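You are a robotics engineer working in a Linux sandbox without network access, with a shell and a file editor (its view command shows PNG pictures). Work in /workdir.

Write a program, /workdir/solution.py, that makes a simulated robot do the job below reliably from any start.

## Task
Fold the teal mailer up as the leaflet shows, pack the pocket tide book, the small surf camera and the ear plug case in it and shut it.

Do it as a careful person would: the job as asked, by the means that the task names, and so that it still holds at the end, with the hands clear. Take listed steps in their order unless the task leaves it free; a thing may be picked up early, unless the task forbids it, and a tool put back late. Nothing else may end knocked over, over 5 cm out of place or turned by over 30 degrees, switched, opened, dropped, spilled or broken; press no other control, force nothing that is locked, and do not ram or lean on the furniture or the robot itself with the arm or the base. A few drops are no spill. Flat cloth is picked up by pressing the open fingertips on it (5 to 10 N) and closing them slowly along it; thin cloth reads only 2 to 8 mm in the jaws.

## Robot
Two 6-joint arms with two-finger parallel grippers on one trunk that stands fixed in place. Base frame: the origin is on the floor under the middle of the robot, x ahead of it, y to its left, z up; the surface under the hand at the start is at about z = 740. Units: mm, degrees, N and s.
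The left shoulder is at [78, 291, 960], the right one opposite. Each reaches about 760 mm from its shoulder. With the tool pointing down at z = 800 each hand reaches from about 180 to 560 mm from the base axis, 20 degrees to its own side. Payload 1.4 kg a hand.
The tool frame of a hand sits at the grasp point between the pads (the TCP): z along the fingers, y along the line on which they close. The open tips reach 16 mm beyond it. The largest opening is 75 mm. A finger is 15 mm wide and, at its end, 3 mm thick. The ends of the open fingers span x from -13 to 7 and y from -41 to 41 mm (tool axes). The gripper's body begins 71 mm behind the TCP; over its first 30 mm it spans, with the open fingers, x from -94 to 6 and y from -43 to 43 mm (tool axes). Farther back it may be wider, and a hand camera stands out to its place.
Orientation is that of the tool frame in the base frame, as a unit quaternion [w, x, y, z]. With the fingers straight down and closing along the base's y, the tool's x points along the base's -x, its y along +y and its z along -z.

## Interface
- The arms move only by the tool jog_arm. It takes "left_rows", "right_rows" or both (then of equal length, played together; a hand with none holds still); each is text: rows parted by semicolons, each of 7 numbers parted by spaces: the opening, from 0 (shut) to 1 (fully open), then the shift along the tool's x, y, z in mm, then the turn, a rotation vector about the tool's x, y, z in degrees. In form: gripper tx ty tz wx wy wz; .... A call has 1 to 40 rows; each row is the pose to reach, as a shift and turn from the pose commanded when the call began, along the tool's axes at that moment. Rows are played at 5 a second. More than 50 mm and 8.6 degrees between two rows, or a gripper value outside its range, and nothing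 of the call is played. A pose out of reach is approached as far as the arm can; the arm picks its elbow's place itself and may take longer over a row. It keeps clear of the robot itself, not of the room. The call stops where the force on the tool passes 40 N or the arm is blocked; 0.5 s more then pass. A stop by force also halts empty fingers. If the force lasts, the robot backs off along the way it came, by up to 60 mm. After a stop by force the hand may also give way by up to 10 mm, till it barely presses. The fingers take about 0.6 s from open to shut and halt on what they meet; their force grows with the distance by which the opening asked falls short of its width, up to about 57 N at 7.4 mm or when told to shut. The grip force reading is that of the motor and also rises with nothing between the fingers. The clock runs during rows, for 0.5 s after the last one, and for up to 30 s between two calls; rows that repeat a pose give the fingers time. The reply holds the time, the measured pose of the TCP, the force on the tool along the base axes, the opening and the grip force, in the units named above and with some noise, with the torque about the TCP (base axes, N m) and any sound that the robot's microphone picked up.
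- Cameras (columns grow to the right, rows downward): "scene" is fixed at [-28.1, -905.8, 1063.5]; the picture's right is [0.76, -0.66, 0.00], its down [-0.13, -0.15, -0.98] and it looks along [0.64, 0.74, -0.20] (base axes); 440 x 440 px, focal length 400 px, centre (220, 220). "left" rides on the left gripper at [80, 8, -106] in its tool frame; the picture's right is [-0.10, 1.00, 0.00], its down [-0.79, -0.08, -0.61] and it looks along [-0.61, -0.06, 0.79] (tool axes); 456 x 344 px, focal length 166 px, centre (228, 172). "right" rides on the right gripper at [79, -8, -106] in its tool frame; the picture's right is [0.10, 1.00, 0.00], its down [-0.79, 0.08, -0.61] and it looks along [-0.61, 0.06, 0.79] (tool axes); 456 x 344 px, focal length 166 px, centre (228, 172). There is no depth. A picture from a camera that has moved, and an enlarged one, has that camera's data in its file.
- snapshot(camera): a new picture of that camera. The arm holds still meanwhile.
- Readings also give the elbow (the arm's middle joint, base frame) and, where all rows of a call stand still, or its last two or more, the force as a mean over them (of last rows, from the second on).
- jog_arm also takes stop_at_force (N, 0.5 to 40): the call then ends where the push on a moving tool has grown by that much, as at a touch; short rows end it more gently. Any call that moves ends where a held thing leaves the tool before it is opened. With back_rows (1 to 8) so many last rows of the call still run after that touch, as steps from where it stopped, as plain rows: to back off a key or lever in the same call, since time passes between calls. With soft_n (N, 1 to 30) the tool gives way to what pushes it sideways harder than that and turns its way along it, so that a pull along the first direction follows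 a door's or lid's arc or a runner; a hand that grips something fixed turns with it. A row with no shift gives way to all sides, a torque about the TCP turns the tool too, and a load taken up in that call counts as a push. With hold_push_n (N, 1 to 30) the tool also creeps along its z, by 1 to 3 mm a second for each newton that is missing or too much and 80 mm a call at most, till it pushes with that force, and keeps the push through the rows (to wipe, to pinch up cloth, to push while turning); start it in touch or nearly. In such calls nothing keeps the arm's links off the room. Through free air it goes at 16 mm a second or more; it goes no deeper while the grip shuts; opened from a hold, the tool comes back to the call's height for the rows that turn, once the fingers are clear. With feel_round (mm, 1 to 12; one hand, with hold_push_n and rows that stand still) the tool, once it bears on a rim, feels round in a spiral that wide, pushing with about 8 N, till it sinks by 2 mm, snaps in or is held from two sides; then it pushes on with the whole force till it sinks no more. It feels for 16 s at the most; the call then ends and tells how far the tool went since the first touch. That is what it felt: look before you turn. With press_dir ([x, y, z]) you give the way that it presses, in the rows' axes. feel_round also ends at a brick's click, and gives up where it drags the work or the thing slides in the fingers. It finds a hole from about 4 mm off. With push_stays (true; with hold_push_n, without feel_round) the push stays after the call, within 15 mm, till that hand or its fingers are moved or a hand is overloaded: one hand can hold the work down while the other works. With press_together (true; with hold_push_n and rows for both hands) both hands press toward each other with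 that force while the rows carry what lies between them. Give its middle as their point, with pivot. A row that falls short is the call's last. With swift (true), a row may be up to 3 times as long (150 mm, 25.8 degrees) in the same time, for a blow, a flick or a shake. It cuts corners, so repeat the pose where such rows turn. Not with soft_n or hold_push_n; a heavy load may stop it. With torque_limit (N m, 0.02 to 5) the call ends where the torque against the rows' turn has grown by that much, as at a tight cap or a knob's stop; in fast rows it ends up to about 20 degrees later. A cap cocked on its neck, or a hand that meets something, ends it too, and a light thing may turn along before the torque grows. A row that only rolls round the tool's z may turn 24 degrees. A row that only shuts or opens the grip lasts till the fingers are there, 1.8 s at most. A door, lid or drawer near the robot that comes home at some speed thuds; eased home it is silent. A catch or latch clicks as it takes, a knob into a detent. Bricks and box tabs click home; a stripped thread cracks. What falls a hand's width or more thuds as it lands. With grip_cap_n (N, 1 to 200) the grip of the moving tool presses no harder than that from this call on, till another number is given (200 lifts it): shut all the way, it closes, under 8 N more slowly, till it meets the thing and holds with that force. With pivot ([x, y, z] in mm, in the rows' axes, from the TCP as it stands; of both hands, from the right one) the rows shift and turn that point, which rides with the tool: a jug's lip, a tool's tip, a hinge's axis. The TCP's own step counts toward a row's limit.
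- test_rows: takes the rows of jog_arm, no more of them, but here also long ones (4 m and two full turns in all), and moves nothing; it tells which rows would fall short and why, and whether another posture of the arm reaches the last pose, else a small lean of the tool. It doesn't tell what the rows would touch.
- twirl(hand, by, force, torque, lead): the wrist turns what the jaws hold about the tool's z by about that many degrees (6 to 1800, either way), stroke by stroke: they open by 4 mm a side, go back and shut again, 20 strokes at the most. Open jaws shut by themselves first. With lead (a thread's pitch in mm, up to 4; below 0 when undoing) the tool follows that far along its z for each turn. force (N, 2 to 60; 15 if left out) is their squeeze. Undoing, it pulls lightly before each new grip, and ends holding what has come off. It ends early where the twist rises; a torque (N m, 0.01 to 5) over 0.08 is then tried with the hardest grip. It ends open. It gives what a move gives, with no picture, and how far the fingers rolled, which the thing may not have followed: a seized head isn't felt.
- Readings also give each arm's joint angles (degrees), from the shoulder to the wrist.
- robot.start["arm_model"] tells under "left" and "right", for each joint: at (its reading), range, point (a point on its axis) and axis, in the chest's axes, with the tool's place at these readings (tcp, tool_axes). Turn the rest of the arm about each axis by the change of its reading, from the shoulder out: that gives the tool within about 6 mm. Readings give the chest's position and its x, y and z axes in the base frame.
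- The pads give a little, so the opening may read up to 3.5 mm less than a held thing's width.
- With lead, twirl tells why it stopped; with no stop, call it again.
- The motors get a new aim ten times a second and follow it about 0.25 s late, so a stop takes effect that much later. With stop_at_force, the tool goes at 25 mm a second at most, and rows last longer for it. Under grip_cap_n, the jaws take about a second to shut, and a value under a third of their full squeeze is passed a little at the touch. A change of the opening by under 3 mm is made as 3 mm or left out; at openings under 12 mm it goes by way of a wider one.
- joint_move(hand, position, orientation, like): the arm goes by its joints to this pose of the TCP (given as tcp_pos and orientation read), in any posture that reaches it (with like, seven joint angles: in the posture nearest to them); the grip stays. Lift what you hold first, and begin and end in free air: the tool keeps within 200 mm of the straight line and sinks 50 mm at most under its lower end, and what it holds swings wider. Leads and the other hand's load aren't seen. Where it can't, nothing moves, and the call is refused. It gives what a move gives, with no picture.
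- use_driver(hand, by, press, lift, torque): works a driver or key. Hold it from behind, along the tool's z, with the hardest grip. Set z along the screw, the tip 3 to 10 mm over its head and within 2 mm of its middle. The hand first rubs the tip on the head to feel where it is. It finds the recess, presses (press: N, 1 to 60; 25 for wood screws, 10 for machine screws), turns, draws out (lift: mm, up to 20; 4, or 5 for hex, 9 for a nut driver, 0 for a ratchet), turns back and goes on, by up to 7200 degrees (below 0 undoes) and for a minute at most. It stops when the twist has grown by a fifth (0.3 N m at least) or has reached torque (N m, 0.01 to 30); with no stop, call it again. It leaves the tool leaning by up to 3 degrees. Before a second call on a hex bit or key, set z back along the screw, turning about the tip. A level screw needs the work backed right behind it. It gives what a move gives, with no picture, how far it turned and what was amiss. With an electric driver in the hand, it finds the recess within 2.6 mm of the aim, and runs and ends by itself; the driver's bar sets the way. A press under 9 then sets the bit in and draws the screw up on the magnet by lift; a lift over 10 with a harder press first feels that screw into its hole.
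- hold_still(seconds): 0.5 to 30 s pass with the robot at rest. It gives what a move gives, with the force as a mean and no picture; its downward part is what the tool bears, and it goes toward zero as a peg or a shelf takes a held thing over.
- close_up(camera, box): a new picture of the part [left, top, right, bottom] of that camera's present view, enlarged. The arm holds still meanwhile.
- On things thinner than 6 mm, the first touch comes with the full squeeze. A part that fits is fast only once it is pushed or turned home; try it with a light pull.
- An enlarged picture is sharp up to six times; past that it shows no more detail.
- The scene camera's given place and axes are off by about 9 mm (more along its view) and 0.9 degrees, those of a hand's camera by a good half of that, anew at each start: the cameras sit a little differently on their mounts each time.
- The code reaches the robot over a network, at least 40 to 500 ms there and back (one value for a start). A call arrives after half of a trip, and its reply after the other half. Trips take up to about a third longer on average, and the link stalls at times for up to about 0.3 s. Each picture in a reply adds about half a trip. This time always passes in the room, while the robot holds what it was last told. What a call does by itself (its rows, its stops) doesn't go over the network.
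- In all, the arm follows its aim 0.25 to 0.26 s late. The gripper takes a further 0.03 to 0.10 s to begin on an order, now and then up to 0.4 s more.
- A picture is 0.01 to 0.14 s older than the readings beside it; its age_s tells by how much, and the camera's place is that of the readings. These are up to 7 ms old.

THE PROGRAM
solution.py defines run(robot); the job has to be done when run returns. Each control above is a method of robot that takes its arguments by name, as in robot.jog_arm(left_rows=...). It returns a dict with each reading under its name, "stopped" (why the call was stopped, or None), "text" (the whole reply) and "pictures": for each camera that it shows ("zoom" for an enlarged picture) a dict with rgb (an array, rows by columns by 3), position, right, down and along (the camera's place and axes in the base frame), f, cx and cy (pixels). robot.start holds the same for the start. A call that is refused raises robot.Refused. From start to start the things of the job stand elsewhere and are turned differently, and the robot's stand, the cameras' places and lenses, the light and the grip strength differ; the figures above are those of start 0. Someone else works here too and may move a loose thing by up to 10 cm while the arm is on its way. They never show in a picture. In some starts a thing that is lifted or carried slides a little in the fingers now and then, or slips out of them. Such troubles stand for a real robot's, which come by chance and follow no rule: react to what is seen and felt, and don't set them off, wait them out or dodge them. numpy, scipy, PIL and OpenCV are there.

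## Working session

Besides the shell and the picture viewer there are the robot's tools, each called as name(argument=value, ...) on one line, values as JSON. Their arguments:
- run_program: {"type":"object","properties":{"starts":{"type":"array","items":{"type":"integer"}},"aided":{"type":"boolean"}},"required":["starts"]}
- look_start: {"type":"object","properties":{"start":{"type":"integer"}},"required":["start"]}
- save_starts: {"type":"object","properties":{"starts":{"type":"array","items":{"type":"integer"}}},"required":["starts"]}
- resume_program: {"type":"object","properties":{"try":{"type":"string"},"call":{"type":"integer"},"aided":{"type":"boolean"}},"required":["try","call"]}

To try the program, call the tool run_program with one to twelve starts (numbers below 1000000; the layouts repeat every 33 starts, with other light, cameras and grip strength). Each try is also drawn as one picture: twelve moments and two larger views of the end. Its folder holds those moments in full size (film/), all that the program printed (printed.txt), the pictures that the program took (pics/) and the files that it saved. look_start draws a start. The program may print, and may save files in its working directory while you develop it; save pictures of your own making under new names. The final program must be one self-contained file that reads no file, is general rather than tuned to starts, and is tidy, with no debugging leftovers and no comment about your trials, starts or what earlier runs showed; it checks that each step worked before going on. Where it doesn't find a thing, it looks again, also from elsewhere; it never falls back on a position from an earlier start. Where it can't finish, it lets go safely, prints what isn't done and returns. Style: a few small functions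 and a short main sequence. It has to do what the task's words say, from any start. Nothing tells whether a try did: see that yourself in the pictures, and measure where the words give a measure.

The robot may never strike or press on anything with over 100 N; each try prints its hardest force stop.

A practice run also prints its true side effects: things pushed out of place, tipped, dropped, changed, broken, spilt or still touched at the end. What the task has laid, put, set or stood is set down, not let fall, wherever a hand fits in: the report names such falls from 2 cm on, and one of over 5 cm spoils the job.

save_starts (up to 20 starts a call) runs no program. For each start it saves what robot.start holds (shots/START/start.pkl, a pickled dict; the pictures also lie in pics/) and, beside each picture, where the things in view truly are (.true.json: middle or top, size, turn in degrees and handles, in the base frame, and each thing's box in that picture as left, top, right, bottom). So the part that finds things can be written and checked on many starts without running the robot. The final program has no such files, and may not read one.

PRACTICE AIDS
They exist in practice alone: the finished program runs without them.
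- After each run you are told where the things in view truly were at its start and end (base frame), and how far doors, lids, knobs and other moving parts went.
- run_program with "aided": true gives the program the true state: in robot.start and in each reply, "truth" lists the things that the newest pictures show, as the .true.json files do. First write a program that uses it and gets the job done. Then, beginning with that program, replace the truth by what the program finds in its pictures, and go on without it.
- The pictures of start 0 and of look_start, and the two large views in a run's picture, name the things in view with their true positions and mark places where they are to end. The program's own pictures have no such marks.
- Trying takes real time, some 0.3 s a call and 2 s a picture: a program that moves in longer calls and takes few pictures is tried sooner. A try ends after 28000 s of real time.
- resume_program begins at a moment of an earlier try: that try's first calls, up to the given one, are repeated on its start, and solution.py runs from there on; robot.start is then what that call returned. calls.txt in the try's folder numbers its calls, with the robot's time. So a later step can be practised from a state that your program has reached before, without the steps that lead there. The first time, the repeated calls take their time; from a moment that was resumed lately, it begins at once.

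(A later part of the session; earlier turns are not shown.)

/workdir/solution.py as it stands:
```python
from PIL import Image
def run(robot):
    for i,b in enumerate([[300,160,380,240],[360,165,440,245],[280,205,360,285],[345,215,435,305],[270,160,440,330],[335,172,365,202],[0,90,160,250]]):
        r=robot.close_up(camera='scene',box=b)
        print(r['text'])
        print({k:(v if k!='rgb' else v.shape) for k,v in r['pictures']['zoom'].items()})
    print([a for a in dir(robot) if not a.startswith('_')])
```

View /workdir/v/a.png

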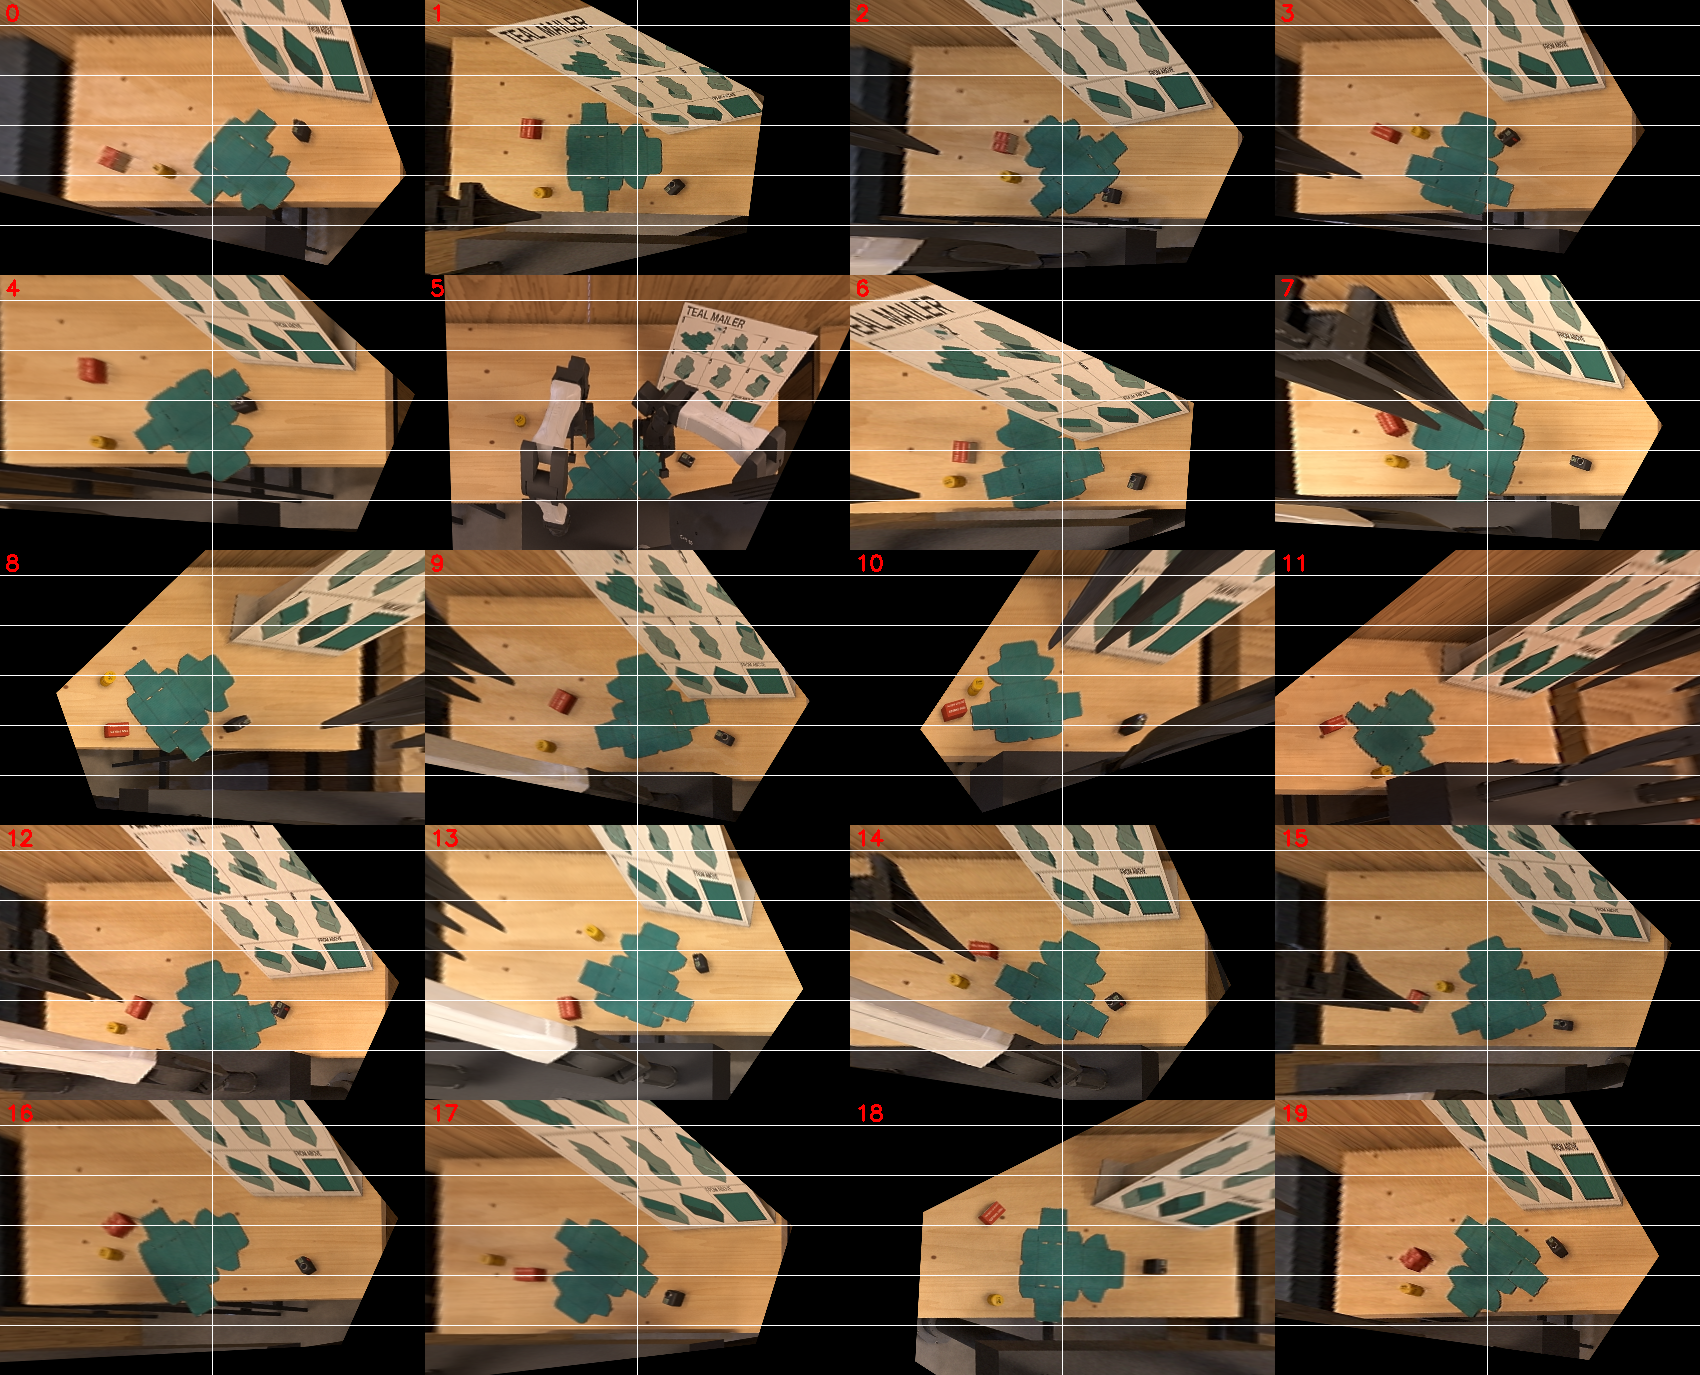

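```bash
cd /workdir; mkdir -p dev
python3 - <<'E'
import pickle,numpy as np
np.set_printoptions(precision=2,suppress=True,linewidth=150)
from scipy.spatial.transform import Rotation as Ro
for s in [0,7,27]:
  d=pickle.load(open(f'/workdir/shots/{s}/start.pkl','rb'))
  for h in ['left','right']:
    m=d['arm_model'][h]
    P=np.array(m['point']);A=np.array(m['axis']);tcp=np.array(m['tcp']);R=np.array(m['tool_axes']).T
    # bring to reference angles
    ref=[0,0,0,90,90,90,0]
    for i in range(6,-1,-1):
        if i==2: continue
        Q=Ro.from_rotvec(A[i]/np.linalg.norm(A[i])*np.radians(ref[i]-m['at'][i])).as_matrix()
        for j in range(i+1,7): P[j]=P[i]+Q@(P[j]-P[i]);A[j]=Q@A[j]
        tcp=P[i]+Q@(tcp-P[i]);R=Q@R
    print(s,h);print(np.hstack([P,A])[[0,1,3,4,5,6]]);print(tcp,R.T.ravel())
E
```

```text
0 left
[[ 60.   300.   -40.9    0.     0.    -1.  ]
 [ 80.04 299.99   0.    -0.     1.     0.  ]
 [ 80.   300.03 263.97  -0.     1.    -0.  ]
 [324.97 300.   324.03  -0.     1.    -0.  ]
 [364.46 300.02 250.06   1.     0.     0.  ]
 [325.   300.04 214.72  -0.    -0.     1.  ]]
[281.01 300.    83.67] [-1. -0. -0. -0.  1.  0.  0.  0. -1.]
0 right
[[  60.   -300.    -40.9     0.      0.      1.  ]
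 [  79.97 -299.97    0.     -0.      1.      0.  ]
 [  80.02 -299.95  263.99   -0.      1.      0.  ]
 [ 324.95 -299.96  324.08   -0.      1.      0.  ]
 [ 364.44 -299.99  250.07   -1.     -0.     -0.  ]
 [ 324.97 -299.97  214.77    0.      0.     -1.  ]]
[ 280.97 -299.95   83.72] [-1. -0. -0. -0.  1.  0.  0.  0. -1.]
7 left
[[ 60.   300.   -40.9    0.     0.    -1.  ]
 [ 79.98 299.98   0.    -0.     1.     0.  ]
 [ 80.   299.94 264.01  -0.     1.    -0.  ]
 [325.04 300.   323.98  -0.     1.    -0.  ]
 [364.52 300.01 249.97   1.     0.    -0.  ]
 [325.   300.   214.68   0.     0.     1.  ]]
[281.04 300.03  83.7 ] [-1. -0.  0. -0.  1. -0. -0. -0. -1.]
7 right
[[  60.   -300.    -40.9     0.      0.      1.  ]
 [  79.96 -299.97    0.      0.      1.      0.  ]
 [  80.03 -299.99  264.04    0.      1.     -0.  ]
 [ 324.95 -299.99  324.05    0.      1.     -0.  ]
 [ 364.44 -300.02  250.04   -1.      0.     -0.  ]
 [ 325.02 -300.01  214.74   -0.      0.     -1.  ]]
[ 280.95 -299.96   83.7 ] [-1.  0.  0. -0.  1.  0. -0.  0. -1.]
27 left
[[ 60.   300.   -40.9    0.     0.    -1.  ]
 [ 79.98 299.92   0.     0.     1.     0.  ]
 [ 80.01 300.   264.05   0.     1.    -0.  ]
 [324.95 299.98 324.01   0.     1.    -0.  ]
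 [364.52 299.99 249.99   1.    -0.    -0.  ]
 [324.96 300.02 214.69   0.    -0.     1.  ]]
[280.95 300.04  83.66] [-1.  0.  0.  0.  1.  0. -0.  0. -1.]
27 right
[[  60.   -300.    -40.9     0.      0.      1.  ]
 [  80.01 -299.94   -0.     -0.      1.      0.  ]
 [  79.99 -299.97  263.95   -0.      1.     -0.  ]
 [ 325.04 -299.96  324.02   -0.      1.     -0.  ]
 [ 364.5  -300.    250.03   -1.     -0.      0.  ]
 [ 325.06 -299.97  214.7    -0.      0.     -1.  ]]
[ 280.97 -300.07   83.72] [-1. -0.  0. -0.  1.  0. -0.  0. -1.]
```

```bash
cd /workdir
cat > dev/lib0.py <<'E'
import numpy as np, cv2, pickle, time
from scipy.spatial.transform import Rotation as Ro
np.set_printoptions(precision=1,suppress=True,linewidth=170)
def rot(axis,deg):
    a=np.array(axis,float); return Ro.from_rotvec(a/np.linalg.norm(a)*np.radians(deg)).as_matrix()
def down(yaw):
    return rot([0,0,1],yaw)@np.diag([-1.,1,-1])
def quat(R):
    x,y,z,w=Ro.from_matrix(R).as_quat(); return [float(w),float(x),float(y),float(z)]
def mat(q):
    return Ro.from_quat([q[1],q[2],q[3],q[0]]).as_matrix()
def rv(R): return np.degrees(Ro.from_matrix(R).as_rotvec())
class Bot:
    def __init__(s,robot):
        s.r=robot; s.last=robot.start; s.log=[]
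        s.cmd={h:s.pose(h) for h in ('left','right')}
        s.g={h:s.last[h+'_grip_width']/75 for h in ('left','right')}
    def pose(s,h): return np.array(s.last[h+'_tcp_pos']),mat(s.last[h+'_orientation'])
    def rows(s,h,path):
        p0,R0=s.cmd[h]
        return '; '.join(' '.join('%.3f'%v for v in [g,*(R0.T@(p-p0)),*rv(R0.T@R)]) for p,R,g in path)
    def play(s,paths,**kw):
        n=max(len(p) for p in paths.values())
        paths={h:p+[p[-1]]*(n-len(p)) for h,p in paths.items()}
        for i in range(0,n,40):
            r=s.r.jog_arm(**{h+'_rows':s.rows(h,p[i:i+40]) for h,p in paths.items()},**kw)
            s.last=r
            for h,p in paths.items():
                q=p[i:i+40][-1]; s.cmd[h]=(q[0],q[1]); s.g[h]=q[2]
            if r['stopped']:
                print('STOP',r['stopped'])
                for h in paths: s.cmd[h]=s.pose(h)
                break
        return r
    def line(s,h,p=None,R=None,g=None,step=40,turn=8,start=None,rest=0):
        p0,R0=s.cmd[h] if start is None else start[:2]
        p=p0 if p is None else np.array(p,float); R=R0 if R is None else R
        g=(s.g[h] if start is None else start[2]) if g is None else g
        w=rv(R0.T@R); n=int(max(1,np.ceil(np.linalg.norm(p-p0)/step),np.ceil(np.linalg.norm(w)/turn)))
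        return [(p0+(p-p0)*k/n,R0@Ro.from_rotvec(np.radians(w)*k/n).as_matrix(),g) for k in range(1,n+1)]+[(p,R,g)]*rest
    def go(s,h,p=None,R=None,g=None,step=40,turn=8,rest=0,**kw):
        r=s.play({h:s.line(h,p,R,g,step,turn,rest=rest)},**kw); s.show(h); return r
    def show(s,h):
        p,R=s.pose(h); c,C=s.cmd[h]; r=s.last
        print('t%.1f'%r['time_s'],h[0],'p',p,'err',p-c,'rerr',rv(R@C.T),'F',r[h+'_wrist_force'],'w',r[h+'_grip_width'])
    def snap(s,cam,box=None):
        r=s.r.close_up(camera=cam,box=box) if box else s.r.snapshot(camera=cam)
        s.shot=r
        return r['pictures']['zoom' if box else cam]
E
cat > dev/e1.py <<'E'
def run(robot):
    b=Bot(robot); t0=time.time()
    r=b.go('left',[350,150,900],down(-30)); print(r['text']); print(r.keys(), r['pictures'].keys(), time.time()-t0)
    r=robot.hold_still(seconds=1); print(r['text']); 
    r=robot.snapshot(camera='left'); print(r['text'],r.keys(),r['pictures'].keys(), time.time()-t0)
    b.go('left',[350,150,850],rest=2)
    b.go('left',[350,150,900],rest=2)
    b.go('left',[350,170,900],rest=2)
    b.go('left',[350,150,900],rest=2)
    b.go('left',[350,155,900],rest=2)
    b.go('left',[350,160,900],rest=2)
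    b.go('left',[350,165,900],rest=2)
    b.go('left',[350,170,900],rest=2)
    b.go('left',[355,170,900],rest=2)
    b.go('left',[360,170,900],rest=2)
    b.go('left',[365,170,900],rest=2)
    b.go('left',[365,170,895],rest=2)
    b.go('left',[365,170,890],rest=2)
    b.go('left',[365,170,885],rest=2)
    b.go('left',[330,330,790],down(0),g=0,rest=2)
    r=b.go('left',[330,330,730],step=5,stop_at_force=6); print(r['text'])
    r=b.go('left',rest=3); print(r['text'])
    b.go('left',[330,330,850],rest=2)
    b.go('left',[330,330,770],rest=2)
    for z in range(765,725,-5): b.go('left',[330,330,z],rest=2)
    b.go('left',[330,330,850],rest=2)
    print(robot.test_rows(left_rows='1 0 0 -10 0 0 0; 1 -400 0 0 0 0 0'))
    r=robot.joint_move(hand='left',position=[330,200,900],orientation=quat(down(0))); print(r['text'])
    print(time.time()-t0)
E
cat > dev/mk.sh <<'E'
#!/bin/sh
cd /workdir/dev; cat "$@" > ../solution.py; python3 -m py_compile ../solution.py
E
chmod +x dev/mk.sh; dev/mk.sh lib0.py e1.py
```

```text
(no output)
```

run_program(starts=[14])

```text
start 14: the program ran to its end; ended at 45 s after 33 calls; force stops 0; side effects: none; picture: runs/004_start14/film.png
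truly, at the start (base frame, mm): teal mailer middle [392.0, 20.0, 741.0], turned -118.0 degrees; pocket tide book middle [580.0, 266.0, 748.0], turned -95.0 degrees; teal mailer inside top [395.0, 19.0, 743.0], turned -118.0 degrees; small surf camera middle [382.0, -236.0, 752.0], turned 124.0 degrees; ear plug case middle [463.0, 360.0, 749.0], turned -7.0 degrees; teal mailer right outer wall middle [335.0, -88.0, 741.0], turned to -0.0 degrees (shut 90.0, open 0.0); teal mailer right wall top middle [319.0, -119.0, 741.0], turned to 0.0 degrees (shut 90.0, open 0.0); teal mailer right inner wall middle [303.0, -149.0, 741.0], turned to 0.0 degrees (shut 90.0, open 0.0); teal mailer right front ear middle [266.0, -39.0, 741.0], turned to -0.0 degrees (shut 90.0, open 0.0); teal mailer right back ear middle [415.0, -117.0, 741.0], turned to 0.0 degrees (shut 90.0, open 0.0); teal mailer front wall middle [316.0, 60.0, 741.0], turned to 0.0 degrees (shut 90.0, open 0.0); teal mailer back wall middle [468.0, -19.0, 741.0], turned to -0.0 degrees (shut 90.0, open 0.0); teal mailer right lid wing middle [494.0, -149.0, 741.0], turned to 0.0 degrees (shut 90.0, open 0.0); teal mailer lid middle [542.0, -58.0, 741.0], turned to -0.0 degrees (shut 90.0, open 0.0); teal mailer left front ear middle [369.0, 158.0, 741.0], turned to -0.0 degrees (shut 90.0, open 0.0); teal mailer left outer wall middle [449.0, 129.0, 741.0], turned to -0.0 degrees (shut 90.0, open 0.0)
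truly, at the end (base frame, mm): teal mailer middle [392.0, 20.0, 741.0], turned -118.0 degrees; pocket tide book middle [580.0, 266.0, 748.0], turned -95.0 degrees; teal mailer inside top [395.0, 19.0, 743.0], turned -118.0 degrees; small surf camera middle [382.0, -236.0, 752.0], turned 124.0 degrees; ear plug case middle [463.0, 360.0, 749.0], turned -7.0 degrees; teal mailer left front ear middle [369.0, 158.0, 741.0], turned to -0.0 degrees (shut 90.0, open 0.0); teal mailer front wall middle [316.0, 60.0, 741.0], turned to 0.0 degrees (shut 90.0, open 0.0); teal mailer left outer wall middle [449.0, 129.0, 741.0], turned to -0.0 degrees (shut 90.0, open 0.0); teal mailer left wall top middle [465.0, 160.0, 741.0], turned to 0.0 degrees (shut 90.0, open 0.0); teal mailer right outer wall middle [335.0, -88.0, 741.0], turned to -0.0 degrees (shut 90.0, open 0.0); teal mailer right wall top middle [319.0, -119.0, 741.0], turned to 0.0 degrees (shut 90.0, open 0.0); teal mailer left inner wall middle [481.0, 190.0, 741.0], turned to 0.0 degrees (shut 90.0, open 0.0); teal mailer right inner wall middle [303.0, -149.0, 741.0], turned to 0.0 degrees (shut 90.0, open 0.0); teal mailer right front ear middle [266.0, -39.0, 741.0], turned to -0.0 degrees (shut 90.0, open 0.0); teal mailer right back ear middle [415.0, -117.0, 741.0], turned to 0.0 degrees (shut 90.0, open 0.0); teal mailer back wall middle [468.0, -19.0, 741.0], turned to -0.0 degrees (shut 90.0, open 0.0)
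truly, parts that move: teal mailer right outer wall turns from 90 (shut) to 0 (open) degrees: -0 at the start, -0 to -0 on the way, -0 at the end; teal mailer right wall top turns from 90 (shut) to 0 (open) degrees: 0 at the start, 0 to 0 on the way, 0 at the end; teal mailer right inner wall turns from 90 (shut) to 0 (open) degrees: 0 at the start, 0 to 0 on the way, 0 at the end; teal mailer right front ear turns from 90 (shut) to 0 (open) degrees: -0 at the start, -0 to -0 on the way, -0 at the end; teal mailer right back ear turns from 90 (shut) to 0 (open) degrees: 0 at the start, 0 to 0 on the way, 0 at the end; teal mailer front wall turns from 90 (shut) to 0 (open) degrees: 0 at the start, 0 to 0 on the way, 0 at the end; teal mailer back wall turns from 90 (shut) to 0 (open) degrees: -0 at the start, -0 to -0 on the way, -0 at the end; teal mailer right lid wing turns from 90 (shut) to 0 (open) degrees: 0 at the start, 0 to 0 on the way, 0 at the end
th: 74.9
right_gripper_force: 0.1
right_joint angles: [35.3, 23.1, 0.0, 82.5, 73.6, 89.4, 35.1]
right_elbow: [160.9, -229.1, 1202.9]
left joints allow a turn about the tool's z of: [120.0, -130.0]
chest position: [-0.0, -0.0, 960.0]
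chest axes: [[1.0, 0.0, 0.0], [0.0, 1.0, 0.0], [0.0, 0.0, 1.0]]
t30.6 l p [327.9 329.8 843.6] err [-2.1 -0.2 -6.4] rerr [-0.1  0.6  0. ] F [-0.2, 0.4, -1.7] w 0.0
t32.0 l p [333.  330.4 773.1] err [3.  0.4 3.1] rerr [ 0.  -0.7 -0. ] F [0.7, -0.4, 1.0] w 0.0
t33.3 l p [333.1 330.2 767.5] err [3.1 0.2 2.5] rerr [ 0.  -0.6 -0. ] F [0.0, 1.1, 0.1] w 0.0
t34.6 l p [332.9 330.4 762.6] err [2.9 0.4 2.6] rerr [ 0.  -0.5 -0. ] F [0.4, -0.5, 1.7] w 0.0
t35.9 l p [332.8 330.5 757.7] err [2.8 0.5 2.7] rerr [ 0.  -0.5 -0. ] F [0.2, 0.2, 1.1] w 0.0
t37.1 l p [333.  330.3 755.7] err [3.  0.3 5.7] rerr [ 0.  -0.6 -0. ] F [-1.5, 0.0, 5.9] w 0.0
t38.4 l p [332.9 330.5 755.6] err [ 2.9  0.5 10.6] rerr [ 0.  -0.6 -0. ] F [-2.0, -0.2, 8.7] w 0.0
t39.7 l p [333.  330.3 755.5] err [ 3.   0.3 15.5] rerr [ 0.  -0.6 -0. ] F [-2.6, -0.6, 13.6] w 0.0
t40.9 l p [333.  330.2 755.3] err [ 3.   0.2 20.3] rerr [ 0.  -0.3 -0. ] F [-3.4, -0.5, 17.5] w 0.0
t42.2 l p [333.1 330.6 755.2] err [ 3.1  0.6 25.2] rerr [ 0.  -0.1 -0. ] F [-3.1, -0.7, 23.0] w 0.0
t43.9 l p [329.3 330.5 844.6] err [-0.7  0.5 -5.4] rerr [-0.1  0.3  0.1] F [-1.0, -0.1, -0.8] w 0.0
{'stopped': None, 'text': 'left hand would fall short: row 2 (row 2: joint 4 at its end (1 is at the shoulder); short by 196.0 mm and 0.0 degrees; no clear posture reaches the last pose from here)', 'left hand would fall short': 'row 2 (row 2: joint 4 at its end (1 is at the shoulder); short by 196.0 mm and 0.0 degrees; no clear posture reaches the last pose from here)', 'pictures': {}}
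time_s: 45.2
left_tcp_pos: [328.1, 201.1, 893.7]
left_orientation: [-0.009, 0.002, 1.0, 0.002]
left_wrist_force: [-0.2, 1.3, -1.6]
left_wrist_torque: [-0.02, -0.03, -0.05]
left_grip_width: 0.0
left_gripper_force: 41.2
left_joint angles: [17.5, 16.0, 0.0, 106.4, 58.6, 89.9, 17.3]
left_elbow: [148.1, 271.8, 1214.1]
right_tcp_pos: [324.6, -79.7, 954.2]
right_orientation: [0.003, -0.002, 1.0, 0.009]
right_wrist_force: [0.2, 0.9, 0.0]
right_wrist_torque: [-0.02, -0.02, -0.02]
right_grip_width: 74.9
right_gripper_force: 0.0
right_joint angles: [35.3, 23.1, 0.0, 82.5, 73.6, 89.4, 35.1]
right_elbow: [160.9, -229.1, 1202.9]
chest position: [-0.0, -0.0, 960.0]
chest axes: [[1.0, 0.0, 0.0], [0.0, 1.0, 0.0], [0.0, 0.0, 1.0]]
14.164400577545166
```

```bash
cd /workdir; grep -v -E '^(right_|chest|left_elbow|left_joint|left_grip)' runs/004_start14/printed.txt | head -75 | cut -c1-260; ls runs/004_start14/pics
```

```text
t2.6 l p [347.4 153.2 901.2] err [-2.6  3.2  1.2] rerr [-0.1  0.4  0.1] F [-4.3, 3.3, -0.6] w 74.9
time_s: 2.6
left_tcp_pos: [347.4, 153.2, 901.2]
left_orientation: [-0.003, 0.258, 0.966, -0.002]
left_wrist_force: [-4.3, 3.3, -0.6]
left_wrist_torque: [-0.01, 0.0, -0.05]
left joints allow a turn about the tool's z of: [120.0, -120.0]
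dict_keys(['stopped', 'text', 'time_s', 'left_tcp_pos', 'left_orientation', 'left_wrist_force', 'left_wrist_torque', 'left_grip_width', 'left_gripper_force', 'left_joint angles', 'left_elbow', 'right_tcp_pos', 'right_orientation', 'right_wrist_force', 'right_w
time_s: 4.3
left_tcp_pos: [348.9, 151.5, 900.6]
left_orientation: [-0.002, 0.259, 0.966, 0.0]
left_wrist_force: [-2.6, 2.3, 0.2]
left_mean force: [-2.68, 2.15, -0.65]
left_wrist_torque: [0.03, 0.01, 0.0]
taken dict_keys(['stopped', 'text', 'taken', 'pictures']) dict_keys(['left']) 1.4564025402069092
t6.0 l p [352.7 149.1 854. ] err [ 2.7 -0.9  4. ] rerr [-0.4 -0.6  0.1] F [0.5, -0.7, 2.0] w 74.9
t7.4 l p [349.5 150.8 893.1] err [-0.5  0.8 -6.9] rerr [ 0.2  0.7 -0. ] F [-0.3, 0.0, -2.2] w 74.9
t8.7 l p [350.9 167.2 897.2] err [ 0.9 -2.8 -2.8] rerr [0.1 0.2 0.1] F [2.5, -2.2, 0.7] w 74.9
t9.9 l p [350.6 152.3 901.1] err [0.6 2.3 1.1] rerr [-0.4 -0.6 -0.1] F [-1.2, 1.9, 0.1] w 74.9
t11.3 l p [351.4 153.8 901.3] err [ 1.4 -1.2  1.3] rerr [-0.4 -0.6  0.1] F [0.3, 0.0, 0.1] w 74.9
t12.6 l p [350.4 156.6 899.9] err [ 0.4 -3.4 -0.1] rerr [-0.3 -0.2 -0. ] F [1.5, -1.4, 0.4] w 74.9
t13.8 l p [350.2 162.8 898. ] err [ 0.2 -2.2 -2. ] rerr [0.1 0.2 0.1] F [2.8, -3.2, 0.0] w 74.9
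t15.1 l p [349.8 167.7 897.2] err [-0.2 -2.3 -2.8] rerr [0.2 0.7 0.1] F [2.2, -1.7, 0.3] w 74.9
t16.4 l p [351.  169.6 897. ] err [-4.  -0.4 -3. ] rerr [0.2 0.7 0.1] F [-1.2, -0.1, -1.3] w 74.9
t17.6 l p [357.6 168.1 901.2] err [-2.4 -1.9  1.2] rerr [-0.4 -0.5 -0. ] F [-3.5, 0.6, -0.3] w 74.9
t18.9 l p [363.3 167.7 901.1] err [-1.7 -2.3  1.1] rerr [-0.3 -0.5  0.1] F [-3.4, -0.2, -1.4] w 74.9
t20.2 l p [364.4 168.  899.5] err [-0.6 -2.   4.5] rerr [-0.3 -0.5  0.1] F [-0.9, -0.8, 0.9] w 74.9
t21.4 l p [364.5 167.9 895.3] err [-0.5 -2.1  5.3] rerr [-0.4 -0.6  0.1] F [0.3, -0.3, 0.3] w 74.9
t22.7 l p [364.3 168.  890.1] err [-0.7 -2.   5.1] rerr [-0.3 -0.5  0.1] F [-1.0, -0.2, 1.3] w 74.9
t24.8 l p [332.4 330.  795. ] err [2.4 0.  5. ] rerr [ 0.3 -0.5  0.2] F [0.5, -0.2, 1.0] w 0.0
STOP stopped in row 10 (left hand): the force on the tool changed by as much as was asked; the commanded pose now lies on the row's line, as far along as the tool got
t27.4 l p [332.4 330.4 756.3] err [0. 0. 0.] rerr [0. 0. 0.] F [-0.1, 0.2, 0.3] w 0.0
time_s: 27.4
left_tcp_pos: [332.4, 330.4, 756.3]
left_orientation: [0.002, -0.001, 1.0, 0.004]
left_wrist_force: [-0.1, 0.2, 0.3]
left_wrist_torque: [0.01, -0.01, 0.0]
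left joints allow a turn about the tool's z of: [120.0, -130.0]
stopped in row 10 (left hand): the force on the tool changed by as much as was asked; the commanded pose now lies on the row's line, as far along as the tool got
t28.9 l p [332.4 330.4 756.3] err [0. 0. 0.] rerr [0. 0. 0.] F [-1.0, 0.0, -0.2] w 0.0
time_s: 28.9
left_tcp_pos: [332.4, 330.4, 756.3]
left_orientation: [0.002, -0.001, 1.0, 0.004]
left_wrist_force: [-1.0, 0.0, -0.2]
left_mean force: [0.16, 0.11, 0.23]
left_wrist_torque: [0.01, 0.03, 0.01]
left joints allow a turn about the tool's z of: [120.0, -130.0]
t30.6 l p [327.9 329.8 843.6] err [-2.1 -0.2 -6.4] rerr [-0.1  0.6  0. ] F [-0.2, 0.4, -1.7] w 0.0
t32.0 l p [333.  330.4 773.1] err [3.  0.4 3.1] rerr [ 0.  -0.7 -0. ] F [0.7, -0.4, 1.0] w 0.0
t33.3 l p [333.1 330.2 767.5] err [3.1 0.2 2.5] rerr [ 0.  -0.6 -0. ] F [0.0, 1.1, 0.1] w 0.0
t34.6 l p [332.9 330.4 762.6] err [2.9 0.4 2.6] rerr [ 0.  -0.5 -0. ] F [0.4, -0.5, 1.7] w 0.0
t35.9 l p [332.8 330.5 757.7] err [2.8 0.5 2.7] rerr [ 0.  -0.5 -0. ] F [0.2, 0.2, 1.1] w 0.0
t37.1 l p [333.  330.3 755.7] err [3.  0.3 5.7] rerr [ 0.  -0.6 -0. ] F [-1.5, 0.0, 5.9] w 0.0
t38.4 l p [332.9 330.5 755.6] err [ 2.9  0.5 10.6] rerr [ 0.  -0.6 -0. ] F [-2.0, -0.2, 8.7] w 0.0
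t39.7 l p [333.  330.3 755.5] err [ 3.   0.3 15.5] rerr [ 0.  -0.6 -0. ] F [-2.6, -0.6, 13.6] w 0.0
t40.9 l p [333.  330.2 755.3] err [ 3.   0.2 20.3] rerr [ 0.  -0.3 -0. ] F [-3.4, -0.5, 17.5] w 0.0
t42.2 l p [333.1 330.6 755.2] err [ 3.1  0.6 25.2] rerr [ 0.  -0.1 -0. ] F [-3.1, -0.7, 23.0] w 0.0
t43.9 l p [329.3 330.5 844.6] err [-0.7  0.5 -5.4] rerr [-0.1  0.3  0.1] F [-1.0, -0.1, -0.8] w 0.0
{'stopped': None, 'text': 'left hand would fall short: row 2 (row 2: joint 4 at its end (1 is at the shoulder); short by 196.0 mm and 0.0 degrees; no clear posture reaches the last pose from here)', 'left hand would fall short': 'row 2 (row 2: joint 4 at its e
time_s: 45.2
left_tcp_pos: [328.1, 201.1, 893.7]
left_orientation: [-0.009, 0.002, 1.0, 0.002]
left_wrist_force: [-0.2, 1.3, -1.6]
left_wrist_torque: [-0.02, -0.03, -0.05]
14.164400577545166
000_left.json
000_left.png
000_right.json
000_right.png
000_scene.json
000_scene.png
003_left.json
003_left.png
```

```bash
cd /workdir
cat > dev/aid0.py <<'E'
import builtins
_LOG=open('log.txt','w')
def print(*a,**k):
    builtins.print(*a,**k,file=_LOG); _LOG.flush()
def truth(r): return {t['name'].replace('teal mailer ','').replace('teal ',''):t for t in r.get('truth',[])} if not isinstance(r.get('truth'),dict) else {t['name'].replace('teal mailer ','').replace('teal ',''):t for t in r['truth']['things']}
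def short(n): return ''.join(w[0] for w in n.split()) if n!='lid' else 'lid'
def tell(r,tag=''):
    T=truth(r); m=T.get('mailer')
    print('   ',tag,(m['centre'],m['yaw'],m['tilt']) if m else None,{short(n):t['now'] for n,t in T.items() if 'now' in t and abs(t['now'])>.5})
class Frame:
    def __init__(s,c,yaw): s.c=np.array([c[0],c[1],740.]); s.yaw=yaw; s.R=rot([0,0,1],yaw)
    def __call__(s,x,y,z): return s.c+s.R@[x,y,z]
def tcp(tip,R,off=(-3,0,16)): return np.array(tip)-R@np.array(off,float)
E
cat > dev/e2.py <<'E'
def run(robot):
    b=Bot(robot); T=truth(robot.start); M=Frame(T['mailer']['centre'],T['mailer']['yaw'])
    RL=rot([1,0,0],-25)@down(-70)
    b.go('left',tcp(M(-50,10,60),RL),RL,g=0)
    b.go('left',tcp(M(-50,10,-10),RL),step=15)
    RR=M.R@rot([1,0,0],25)@down(180)
    b.go('right',tcp(M(45,-130,60),RR),RR,g=0)
    b.snap('scene');tell(b.shot)
    b.go('right',tcp(M(45,-130,-5),RR),step=15,rest=2)
    b.snap('right');tell(b.shot)
    b.go('right',tcp(M(45,-108,-3),RR),step=5,rest=2)
    b.snap('right');tell(b.shot)
    for a in [10,20,30,45,60,75,90]:
        t=np.radians(a)
        r=b.go('right',tcp(M(45,-54-54*np.cos(t),54*np.sin(t)),RR),step=5,rest=1); tell(r,'nopic')
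        b.snap('right');tell(b.shot,a)
    b.go('right',tcp(M(45,-120,120),RR))
    b.snap('scene');tell(b.shot)
E
dev/mk.sh lib0.py aid0.py e2.py
```

```text
(no output)
```

run_program(starts=[22], aided=true)

```text
start 22: the program ran to its end; ended at 29 s after 24 calls; force stops 0; side effects: lost mailer is still touched; picture: runs/005_start22/film.png
truly, at the start (base frame, mm): teal mailer middle [420.0, 56.0, 741.0], turned -75.0 degrees; pocket tide book middle [670.0, 356.0, 748.0], turned 61.0 degrees; teal mailer inside top [424.0, 57.0, 743.0], turned -75.0 degrees; small surf camera middle [629.0, -203.0, 752.0], turned -35.0 degrees; ear plug case middle [448.0, 497.0, 749.0], turned 91.0 degrees; teal mailer right front ear middle [367.0, -73.0, 741.0], turned to -0.0 degrees (shut 90.0, open 0.0); teal mailer front wall middle [338.0, 34.0, 741.0], turned to -0.0 degrees (shut 90.0, open 0.0); teal mailer left inner wall middle [371.0, 241.0, 741.0], turned to 0.0 degrees (shut 90.0, open 0.0); teal mailer left wall top middle [380.0, 208.0, 741.0], turned to 0.0 degrees (shut 90.0, open 0.0); teal mailer left front ear middle [310.0, 142.0, 741.0], turned to -0.0 degrees (shut 90.0, open 0.0); teal mailer left outer wall middle [389.0, 175.0, 741.0], turned to -0.0 degrees (shut 90.0, open 0.0); teal mailer right outer wall middle [451.0, -62.0, 741.0], turned to -0.0 degrees (shut 90.0, open 0.0); teal mailer right wall top middle [460.0, -96.0, 741.0], turned to 0.0 degrees (shut 90.0, open 0.0); teal mailer right inner wall middle [469.0, -129.0, 741.0], turned to 0.0 degrees (shut 90.0, open 0.0); teal mailer left back ear middle [473.0, 185.0, 741.0], turned to 0.0 degrees (shut 90.0, open 0.0); teal mailer right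 back ear middle [530.0, -30.0, 741.0], turned to 0.0 degrees (shut 90.0, open 0.0)
truly, at the end (base frame, mm): teal mailer middle [425.0, 56.0, 741.0], turned -73.0 degrees; pocket tide book middle [670.0, 356.0, 748.0], turned 61.0 degrees; teal mailer inside top [428.0, 57.0, 743.0], turned -73.0 degrees; small surf camera middle [629.0, -203.0, 752.0], turned -35.0 degrees; ear plug case middle [448.0, 497.0, 749.0], turned 91.0 degrees; teal mailer left outer wall middle [389.0, 173.0, 741.0], turned to 0.0 degrees (shut 90.0, open 0.0); teal mailer left back ear middle [473.0, 187.0, 742.0], turned to 0.0 degrees (shut 90.0, open 0.0); teal mailer back wall middle [507.0, 81.0, 741.0], turned to 0.0 degrees (shut 90.0, open 0.0); teal mailer left wall top middle [379.0, 206.0, 742.0], turned to -0.0 degrees (shut 90.0, open 0.0); teal mailer left front ear middle [312.0, 138.0, 742.0], turned to 0.0 degrees (shut 90.0, open 0.0); teal mailer front wall middle [343.0, 31.0, 741.0], turned to -0.0 degrees (shut 90.0, open 0.0); teal mailer left inner wall middle [369.0, 239.0, 742.0], turned to -0.0 degrees (shut 90.0, open 0.0); teal mailer right front ear middle [377.0, -75.0, 742.0], turned to 0.0 degrees (shut 90.0, open 0.0); teal mailer left lid wing middle [557.0, 203.0, 742.0], turned to 0.0 degrees (shut 90.0, open 0.0); teal mailer lid middle [587.0, 105.0, 742.0], turned to -0.0 degrees (shut 90.0, open 0.0); teal mailer right outer wall middle [460.0, -62.0, 742.0], turned to -0.0 degrees (shut 90.0, open 0.0)
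truly, parts that move: teal mailer right front ear turns from 90 (shut) to 0 (open) degrees: -0 at the start, -0 to -0 on the way, 0 at the end; teal mailer front wall turns from 90 (shut) to 0 (open) degrees: -0 at the start, -0 to -0 on the way, -0 at the end; teal mailer left inner wall turns from 90 (shut) to 0 (open) degrees: 0 at the start, 0 to 0 on the way, -0 at the end; teal mailer left wall top turns from 90 (shut) to 0 (open) degrees: 0 at the start, 0 to 0 on the way, -0 at the end; teal mailer left front ear turns from 90 (shut) to 0 (open) degrees: -0 at the start, -0 to -0 on the way, 0 at the end; teal mailer left outer wall turns from 90 (shut) to 0 (open) degrees: -0 at the start, -0 to -0 on the way, 0 at the end; teal mailer right outer wall turns from 90 (shut) to 0 (open) degrees: -0 at the start, -0 to -0 on the way, -0 at the end; teal mailer right wall top turns from 90 (shut) to 0 (open) degrees: 0 at the start, 0 to 0 on the way, 0 at the end
```

```bash
cd /workdir; cat runs/005_start22/log.txt; ls runs/005_start22/pics runs/005_start22/film; cat > dev/sheet.py <<'E'
import sys,glob
from PIL import Image, ImageDraw
# usage: sheet.py out cols width files...
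out,cols,w=sys.argv[1],int(sys.argv[2]),int(sys.argv[3]); fs=sys.argv[4:]
ims=[Image.open(f).convert('RGB') for f in fs]
ims=[i.resize((w,round(i.height*w/i.width)),Image.LANCZOS) for i in ims]
rows=[ims[i:i+cols] for i in range(0,len(ims),cols)]
W=Image.new('RGB',(cols*w,sum(max(i.height for i in r) for r in rows)));y=0;k=0
for r in rows:
    for c,i in enumerate(r):
        ImageDraw.Draw(i).text((3,3),fs[k].split('/')[-1][:-4],fill='yellow');W.paste(i,(c*w,y));k+=1
    y+=max(i.height for i in r)
W.save(out)
E
python3 dev/sheet.py v/a.png 3 456 $(ls runs/005_start22/pics/0{0[1-9],1[0-4]}*.png 2>/dev/null)
```

```text
t2.7 l p [414.4 118.9 815.8] err [-1.3  2.7  2.5] rerr [0.6 0.3 0.8] F [-4.5, 1.8, 0.5] w 0.0
t4.5 l p [421.2 116.6 760.5] err [ 5.5  0.4 17.2] rerr [ 0.3 -0.4  0.9] F [0.2, 0.9, 7.2] w 0.0
t8.0 r p [299.2 -26.7 812.5] err [-1.1 -0.9 -2. ] rerr [-0.3  0.8 -0.5] F [0.7, 1.8, 0.3] w 0.0
     ([420.0, 56.0, 741.0], -75.0, 0) {}
t10.7 r p [301.7 -22.1 763.2] err [ 1.4  3.7 13.7] rerr [ 0.6 -0.5 -0.3] F [-1.2, -0.2, 7.7] w 0.0
     ([420.0, 56.0, 741.0], -75.0, 0) {}
t13.4 r p [310.6 -25.8 763. ] err [-11.   -5.7  11.5] rerr [-1.7  0.2  0.2] F [-7.1, -3.0, 9.8] w 0.0
     ([423.0, 56.0, 741.0], -74.0, 0) {}
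t15.3 r p [314.4 -26.8 765. ] err [-8.  -6.9  1.1] rerr [-1.6  0.6 -0. ] F [-3.4, -1.4, 3.1] w 0.0
    nopic ([424.0, 56.0, 741.0], -73.0, 0) {}
    10 ([424.0, 56.0, 741.0], -73.0, 0) {}
t17.1 r p [322.  -24.9 768.8] err [-2.7 -5.7 -4.2] rerr [-1.   0.3 -0.4] F [-0.4, -0.3, -0.7] w 0.0
    nopic ([425.0, 56.0, 741.0], -73.0, 0) {}
    20 ([425.0, 56.0, 741.0], -73.0, 0) {}
t18.9 r p [325.2 -21.9 774.3] err [-3.4 -3.7 -7.2] rerr [-1.   0.3 -0.3] F [0.1, 0.9, -2.6] w 0.0
    nopic ([425.0, 56.0, 741.0], -73.0, 0) {}
    30 ([425.0, 56.0, 741.0], -73.0, 0) {}
t20.8 r p [333.9 -21.2 785.5] err [-2.9 -5.2 -7.2] rerr [-1.1  0.2 -0.4] F [-0.5, 0.1, -2.1] w 0.0
    nopic ([425.0, 56.0, 741.0], -73.0, 0) {}
    45 ([425.0, 56.0, 741.0], -73.0, 0) {}
t22.8 r p [344.5 -16.6 795.4] err [-3.2 -3.5 -5.9] rerr [-0.8 -0.1 -0.3] F [-0.6, -0.3, -1.5] w 0.0
    nopic ([425.0, 56.0, 741.0], -73.0, 0) {}
    60 ([425.0, 56.0, 741.0], -73.0, 0) {}
t24.8 r p [359.1 -11.3 806.4] err [-1.1 -1.6 -0.3] rerr [ 0.1 -0.6 -0.4] F [-1.3, -1.2, 0.2] w 0.0
    nopic ([425.0, 56.0, 741.0], -73.0, 0) {}
    75 ([425.0, 56.0, 741.0], -73.0, 0) {}
t26.7 r p [372.8  -6.8 811.6] err [-0.9 -0.7  3.1] rerr [ 0.5 -0.9 -0.4] F [-2.5, -2.4, 0.8] w 0.0
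    nopic ([425.0, 56.0, 741.0], -73.0, 0) {}
    90 ([425.0, 56.0, 741.0], -73.0, 0) {}
t28.5 r p [312.6 -20.8 872.3] err [ 2.6  2.4 -2.2] rerr [0.2 0.5 0.2] F [3.3, 4.5, -1.4] w 0.0
     ([425.0, 56.0, 741.0], -73.0, 0) {}
runs/005_start22/film:
00_0s.png
01_8s.png
02_8s.png
03_8s.png
04_13s.png
05_13s.png
06_19s.png
07_19s.png
08_25s.png
09_29s.png
10_29s.png
11_29s.png

runs/005_start22/pics:
000_left.json
000_left.png
000_right.json
000_right.png
000_scene.json
000_scene.png
005_scene.json
005_scene.png
007_right.json
007_right.png
010_right.json
010_right.png
012_right.json
012_right.png
014_right.json
014_right.png
017_right.json
017_right.png
019_right.json
019_right.png
021_right.json
021_right.png
024_right.json
024_right.png
026_right.json
026_right.png
028_scene.json
028_scene.png
```

View /workdir/v/a.png

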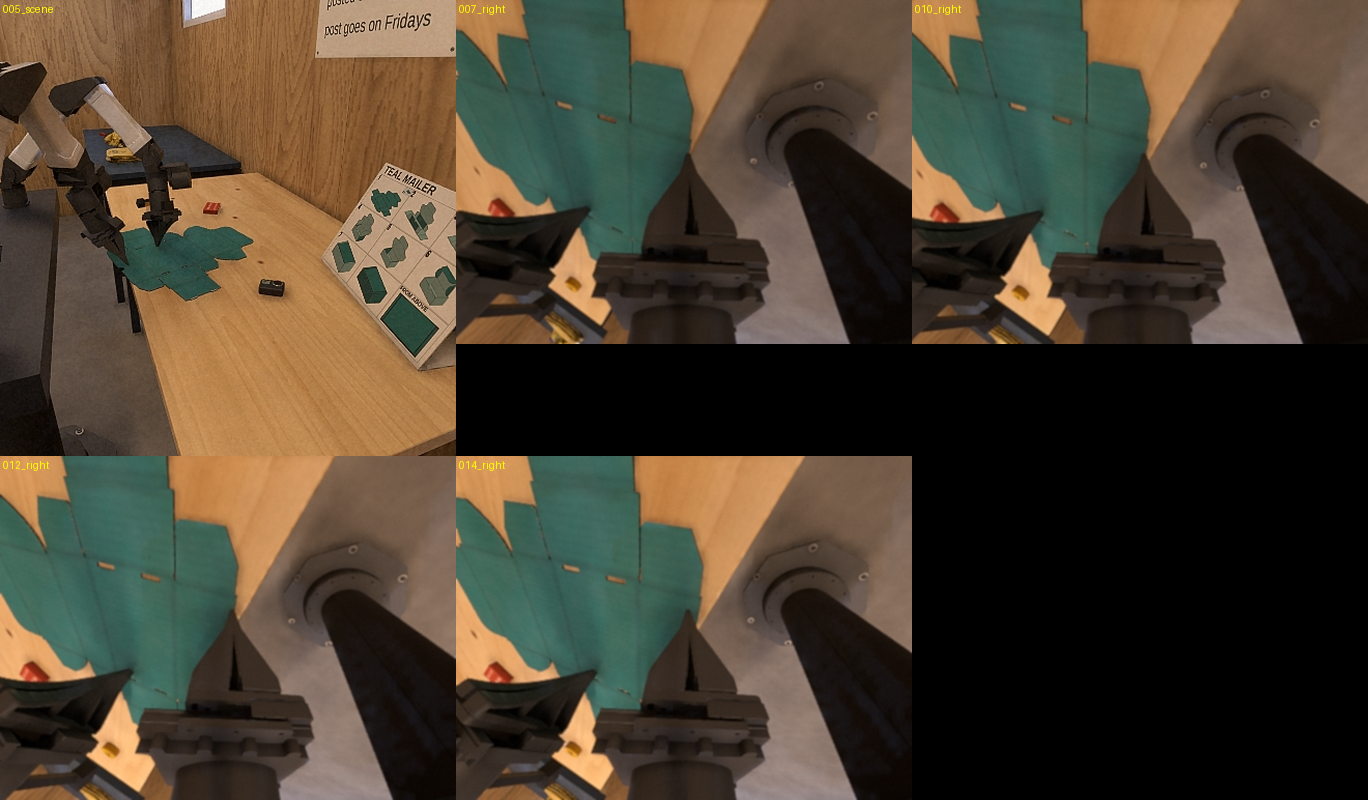

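```bash
cd /workdir; cat > dev/e3.py <<'E'
def run(robot):
    b=Bot(robot); T=truth(robot.start); M=Frame(T['mailer']['centre'],T['mailer']['yaw'])
    b.go('right',[280,-330,950],down(0))
    R=down(-30)
    b.go('left',[330,110,1000],R,rest=2)
    b.snap('left'); 
    for bx in ([100,0,356,193],[110,20,240,118],[220,20,350,118],[110,100,240,198],[220,100,350,198]): b.snap('left',bx)
    # finger portraits
    b.go('left',[330,130,900],rot([1,0,0],-70)@down(-90),g=1,rest=2)
    for yaw,g in [(0,1),(90,1),(0,0),(45,.3)]:
        b.go('right',[330,-40,960],down(yaw),g=g,rest=4)
        p=b.snap('left')
        P=b.pose('right')[0]+[0,0,30]-p['position']; u=p['cx']+p['f']*(P@p['right'])/(P@p['along']); v=p['cy']+p['f']*(P@p['down'])/(P@p['along'])
        print(u,v)
        u=np.clip(u,70,386);v=np.clip(v,53,291)
        b.snap('left',[int(u-70),int(v-53),int(u+70),int(v+53)])
E
dev/mk.sh lib0.py aid0.py e3.py
```

```text
(no output)
```

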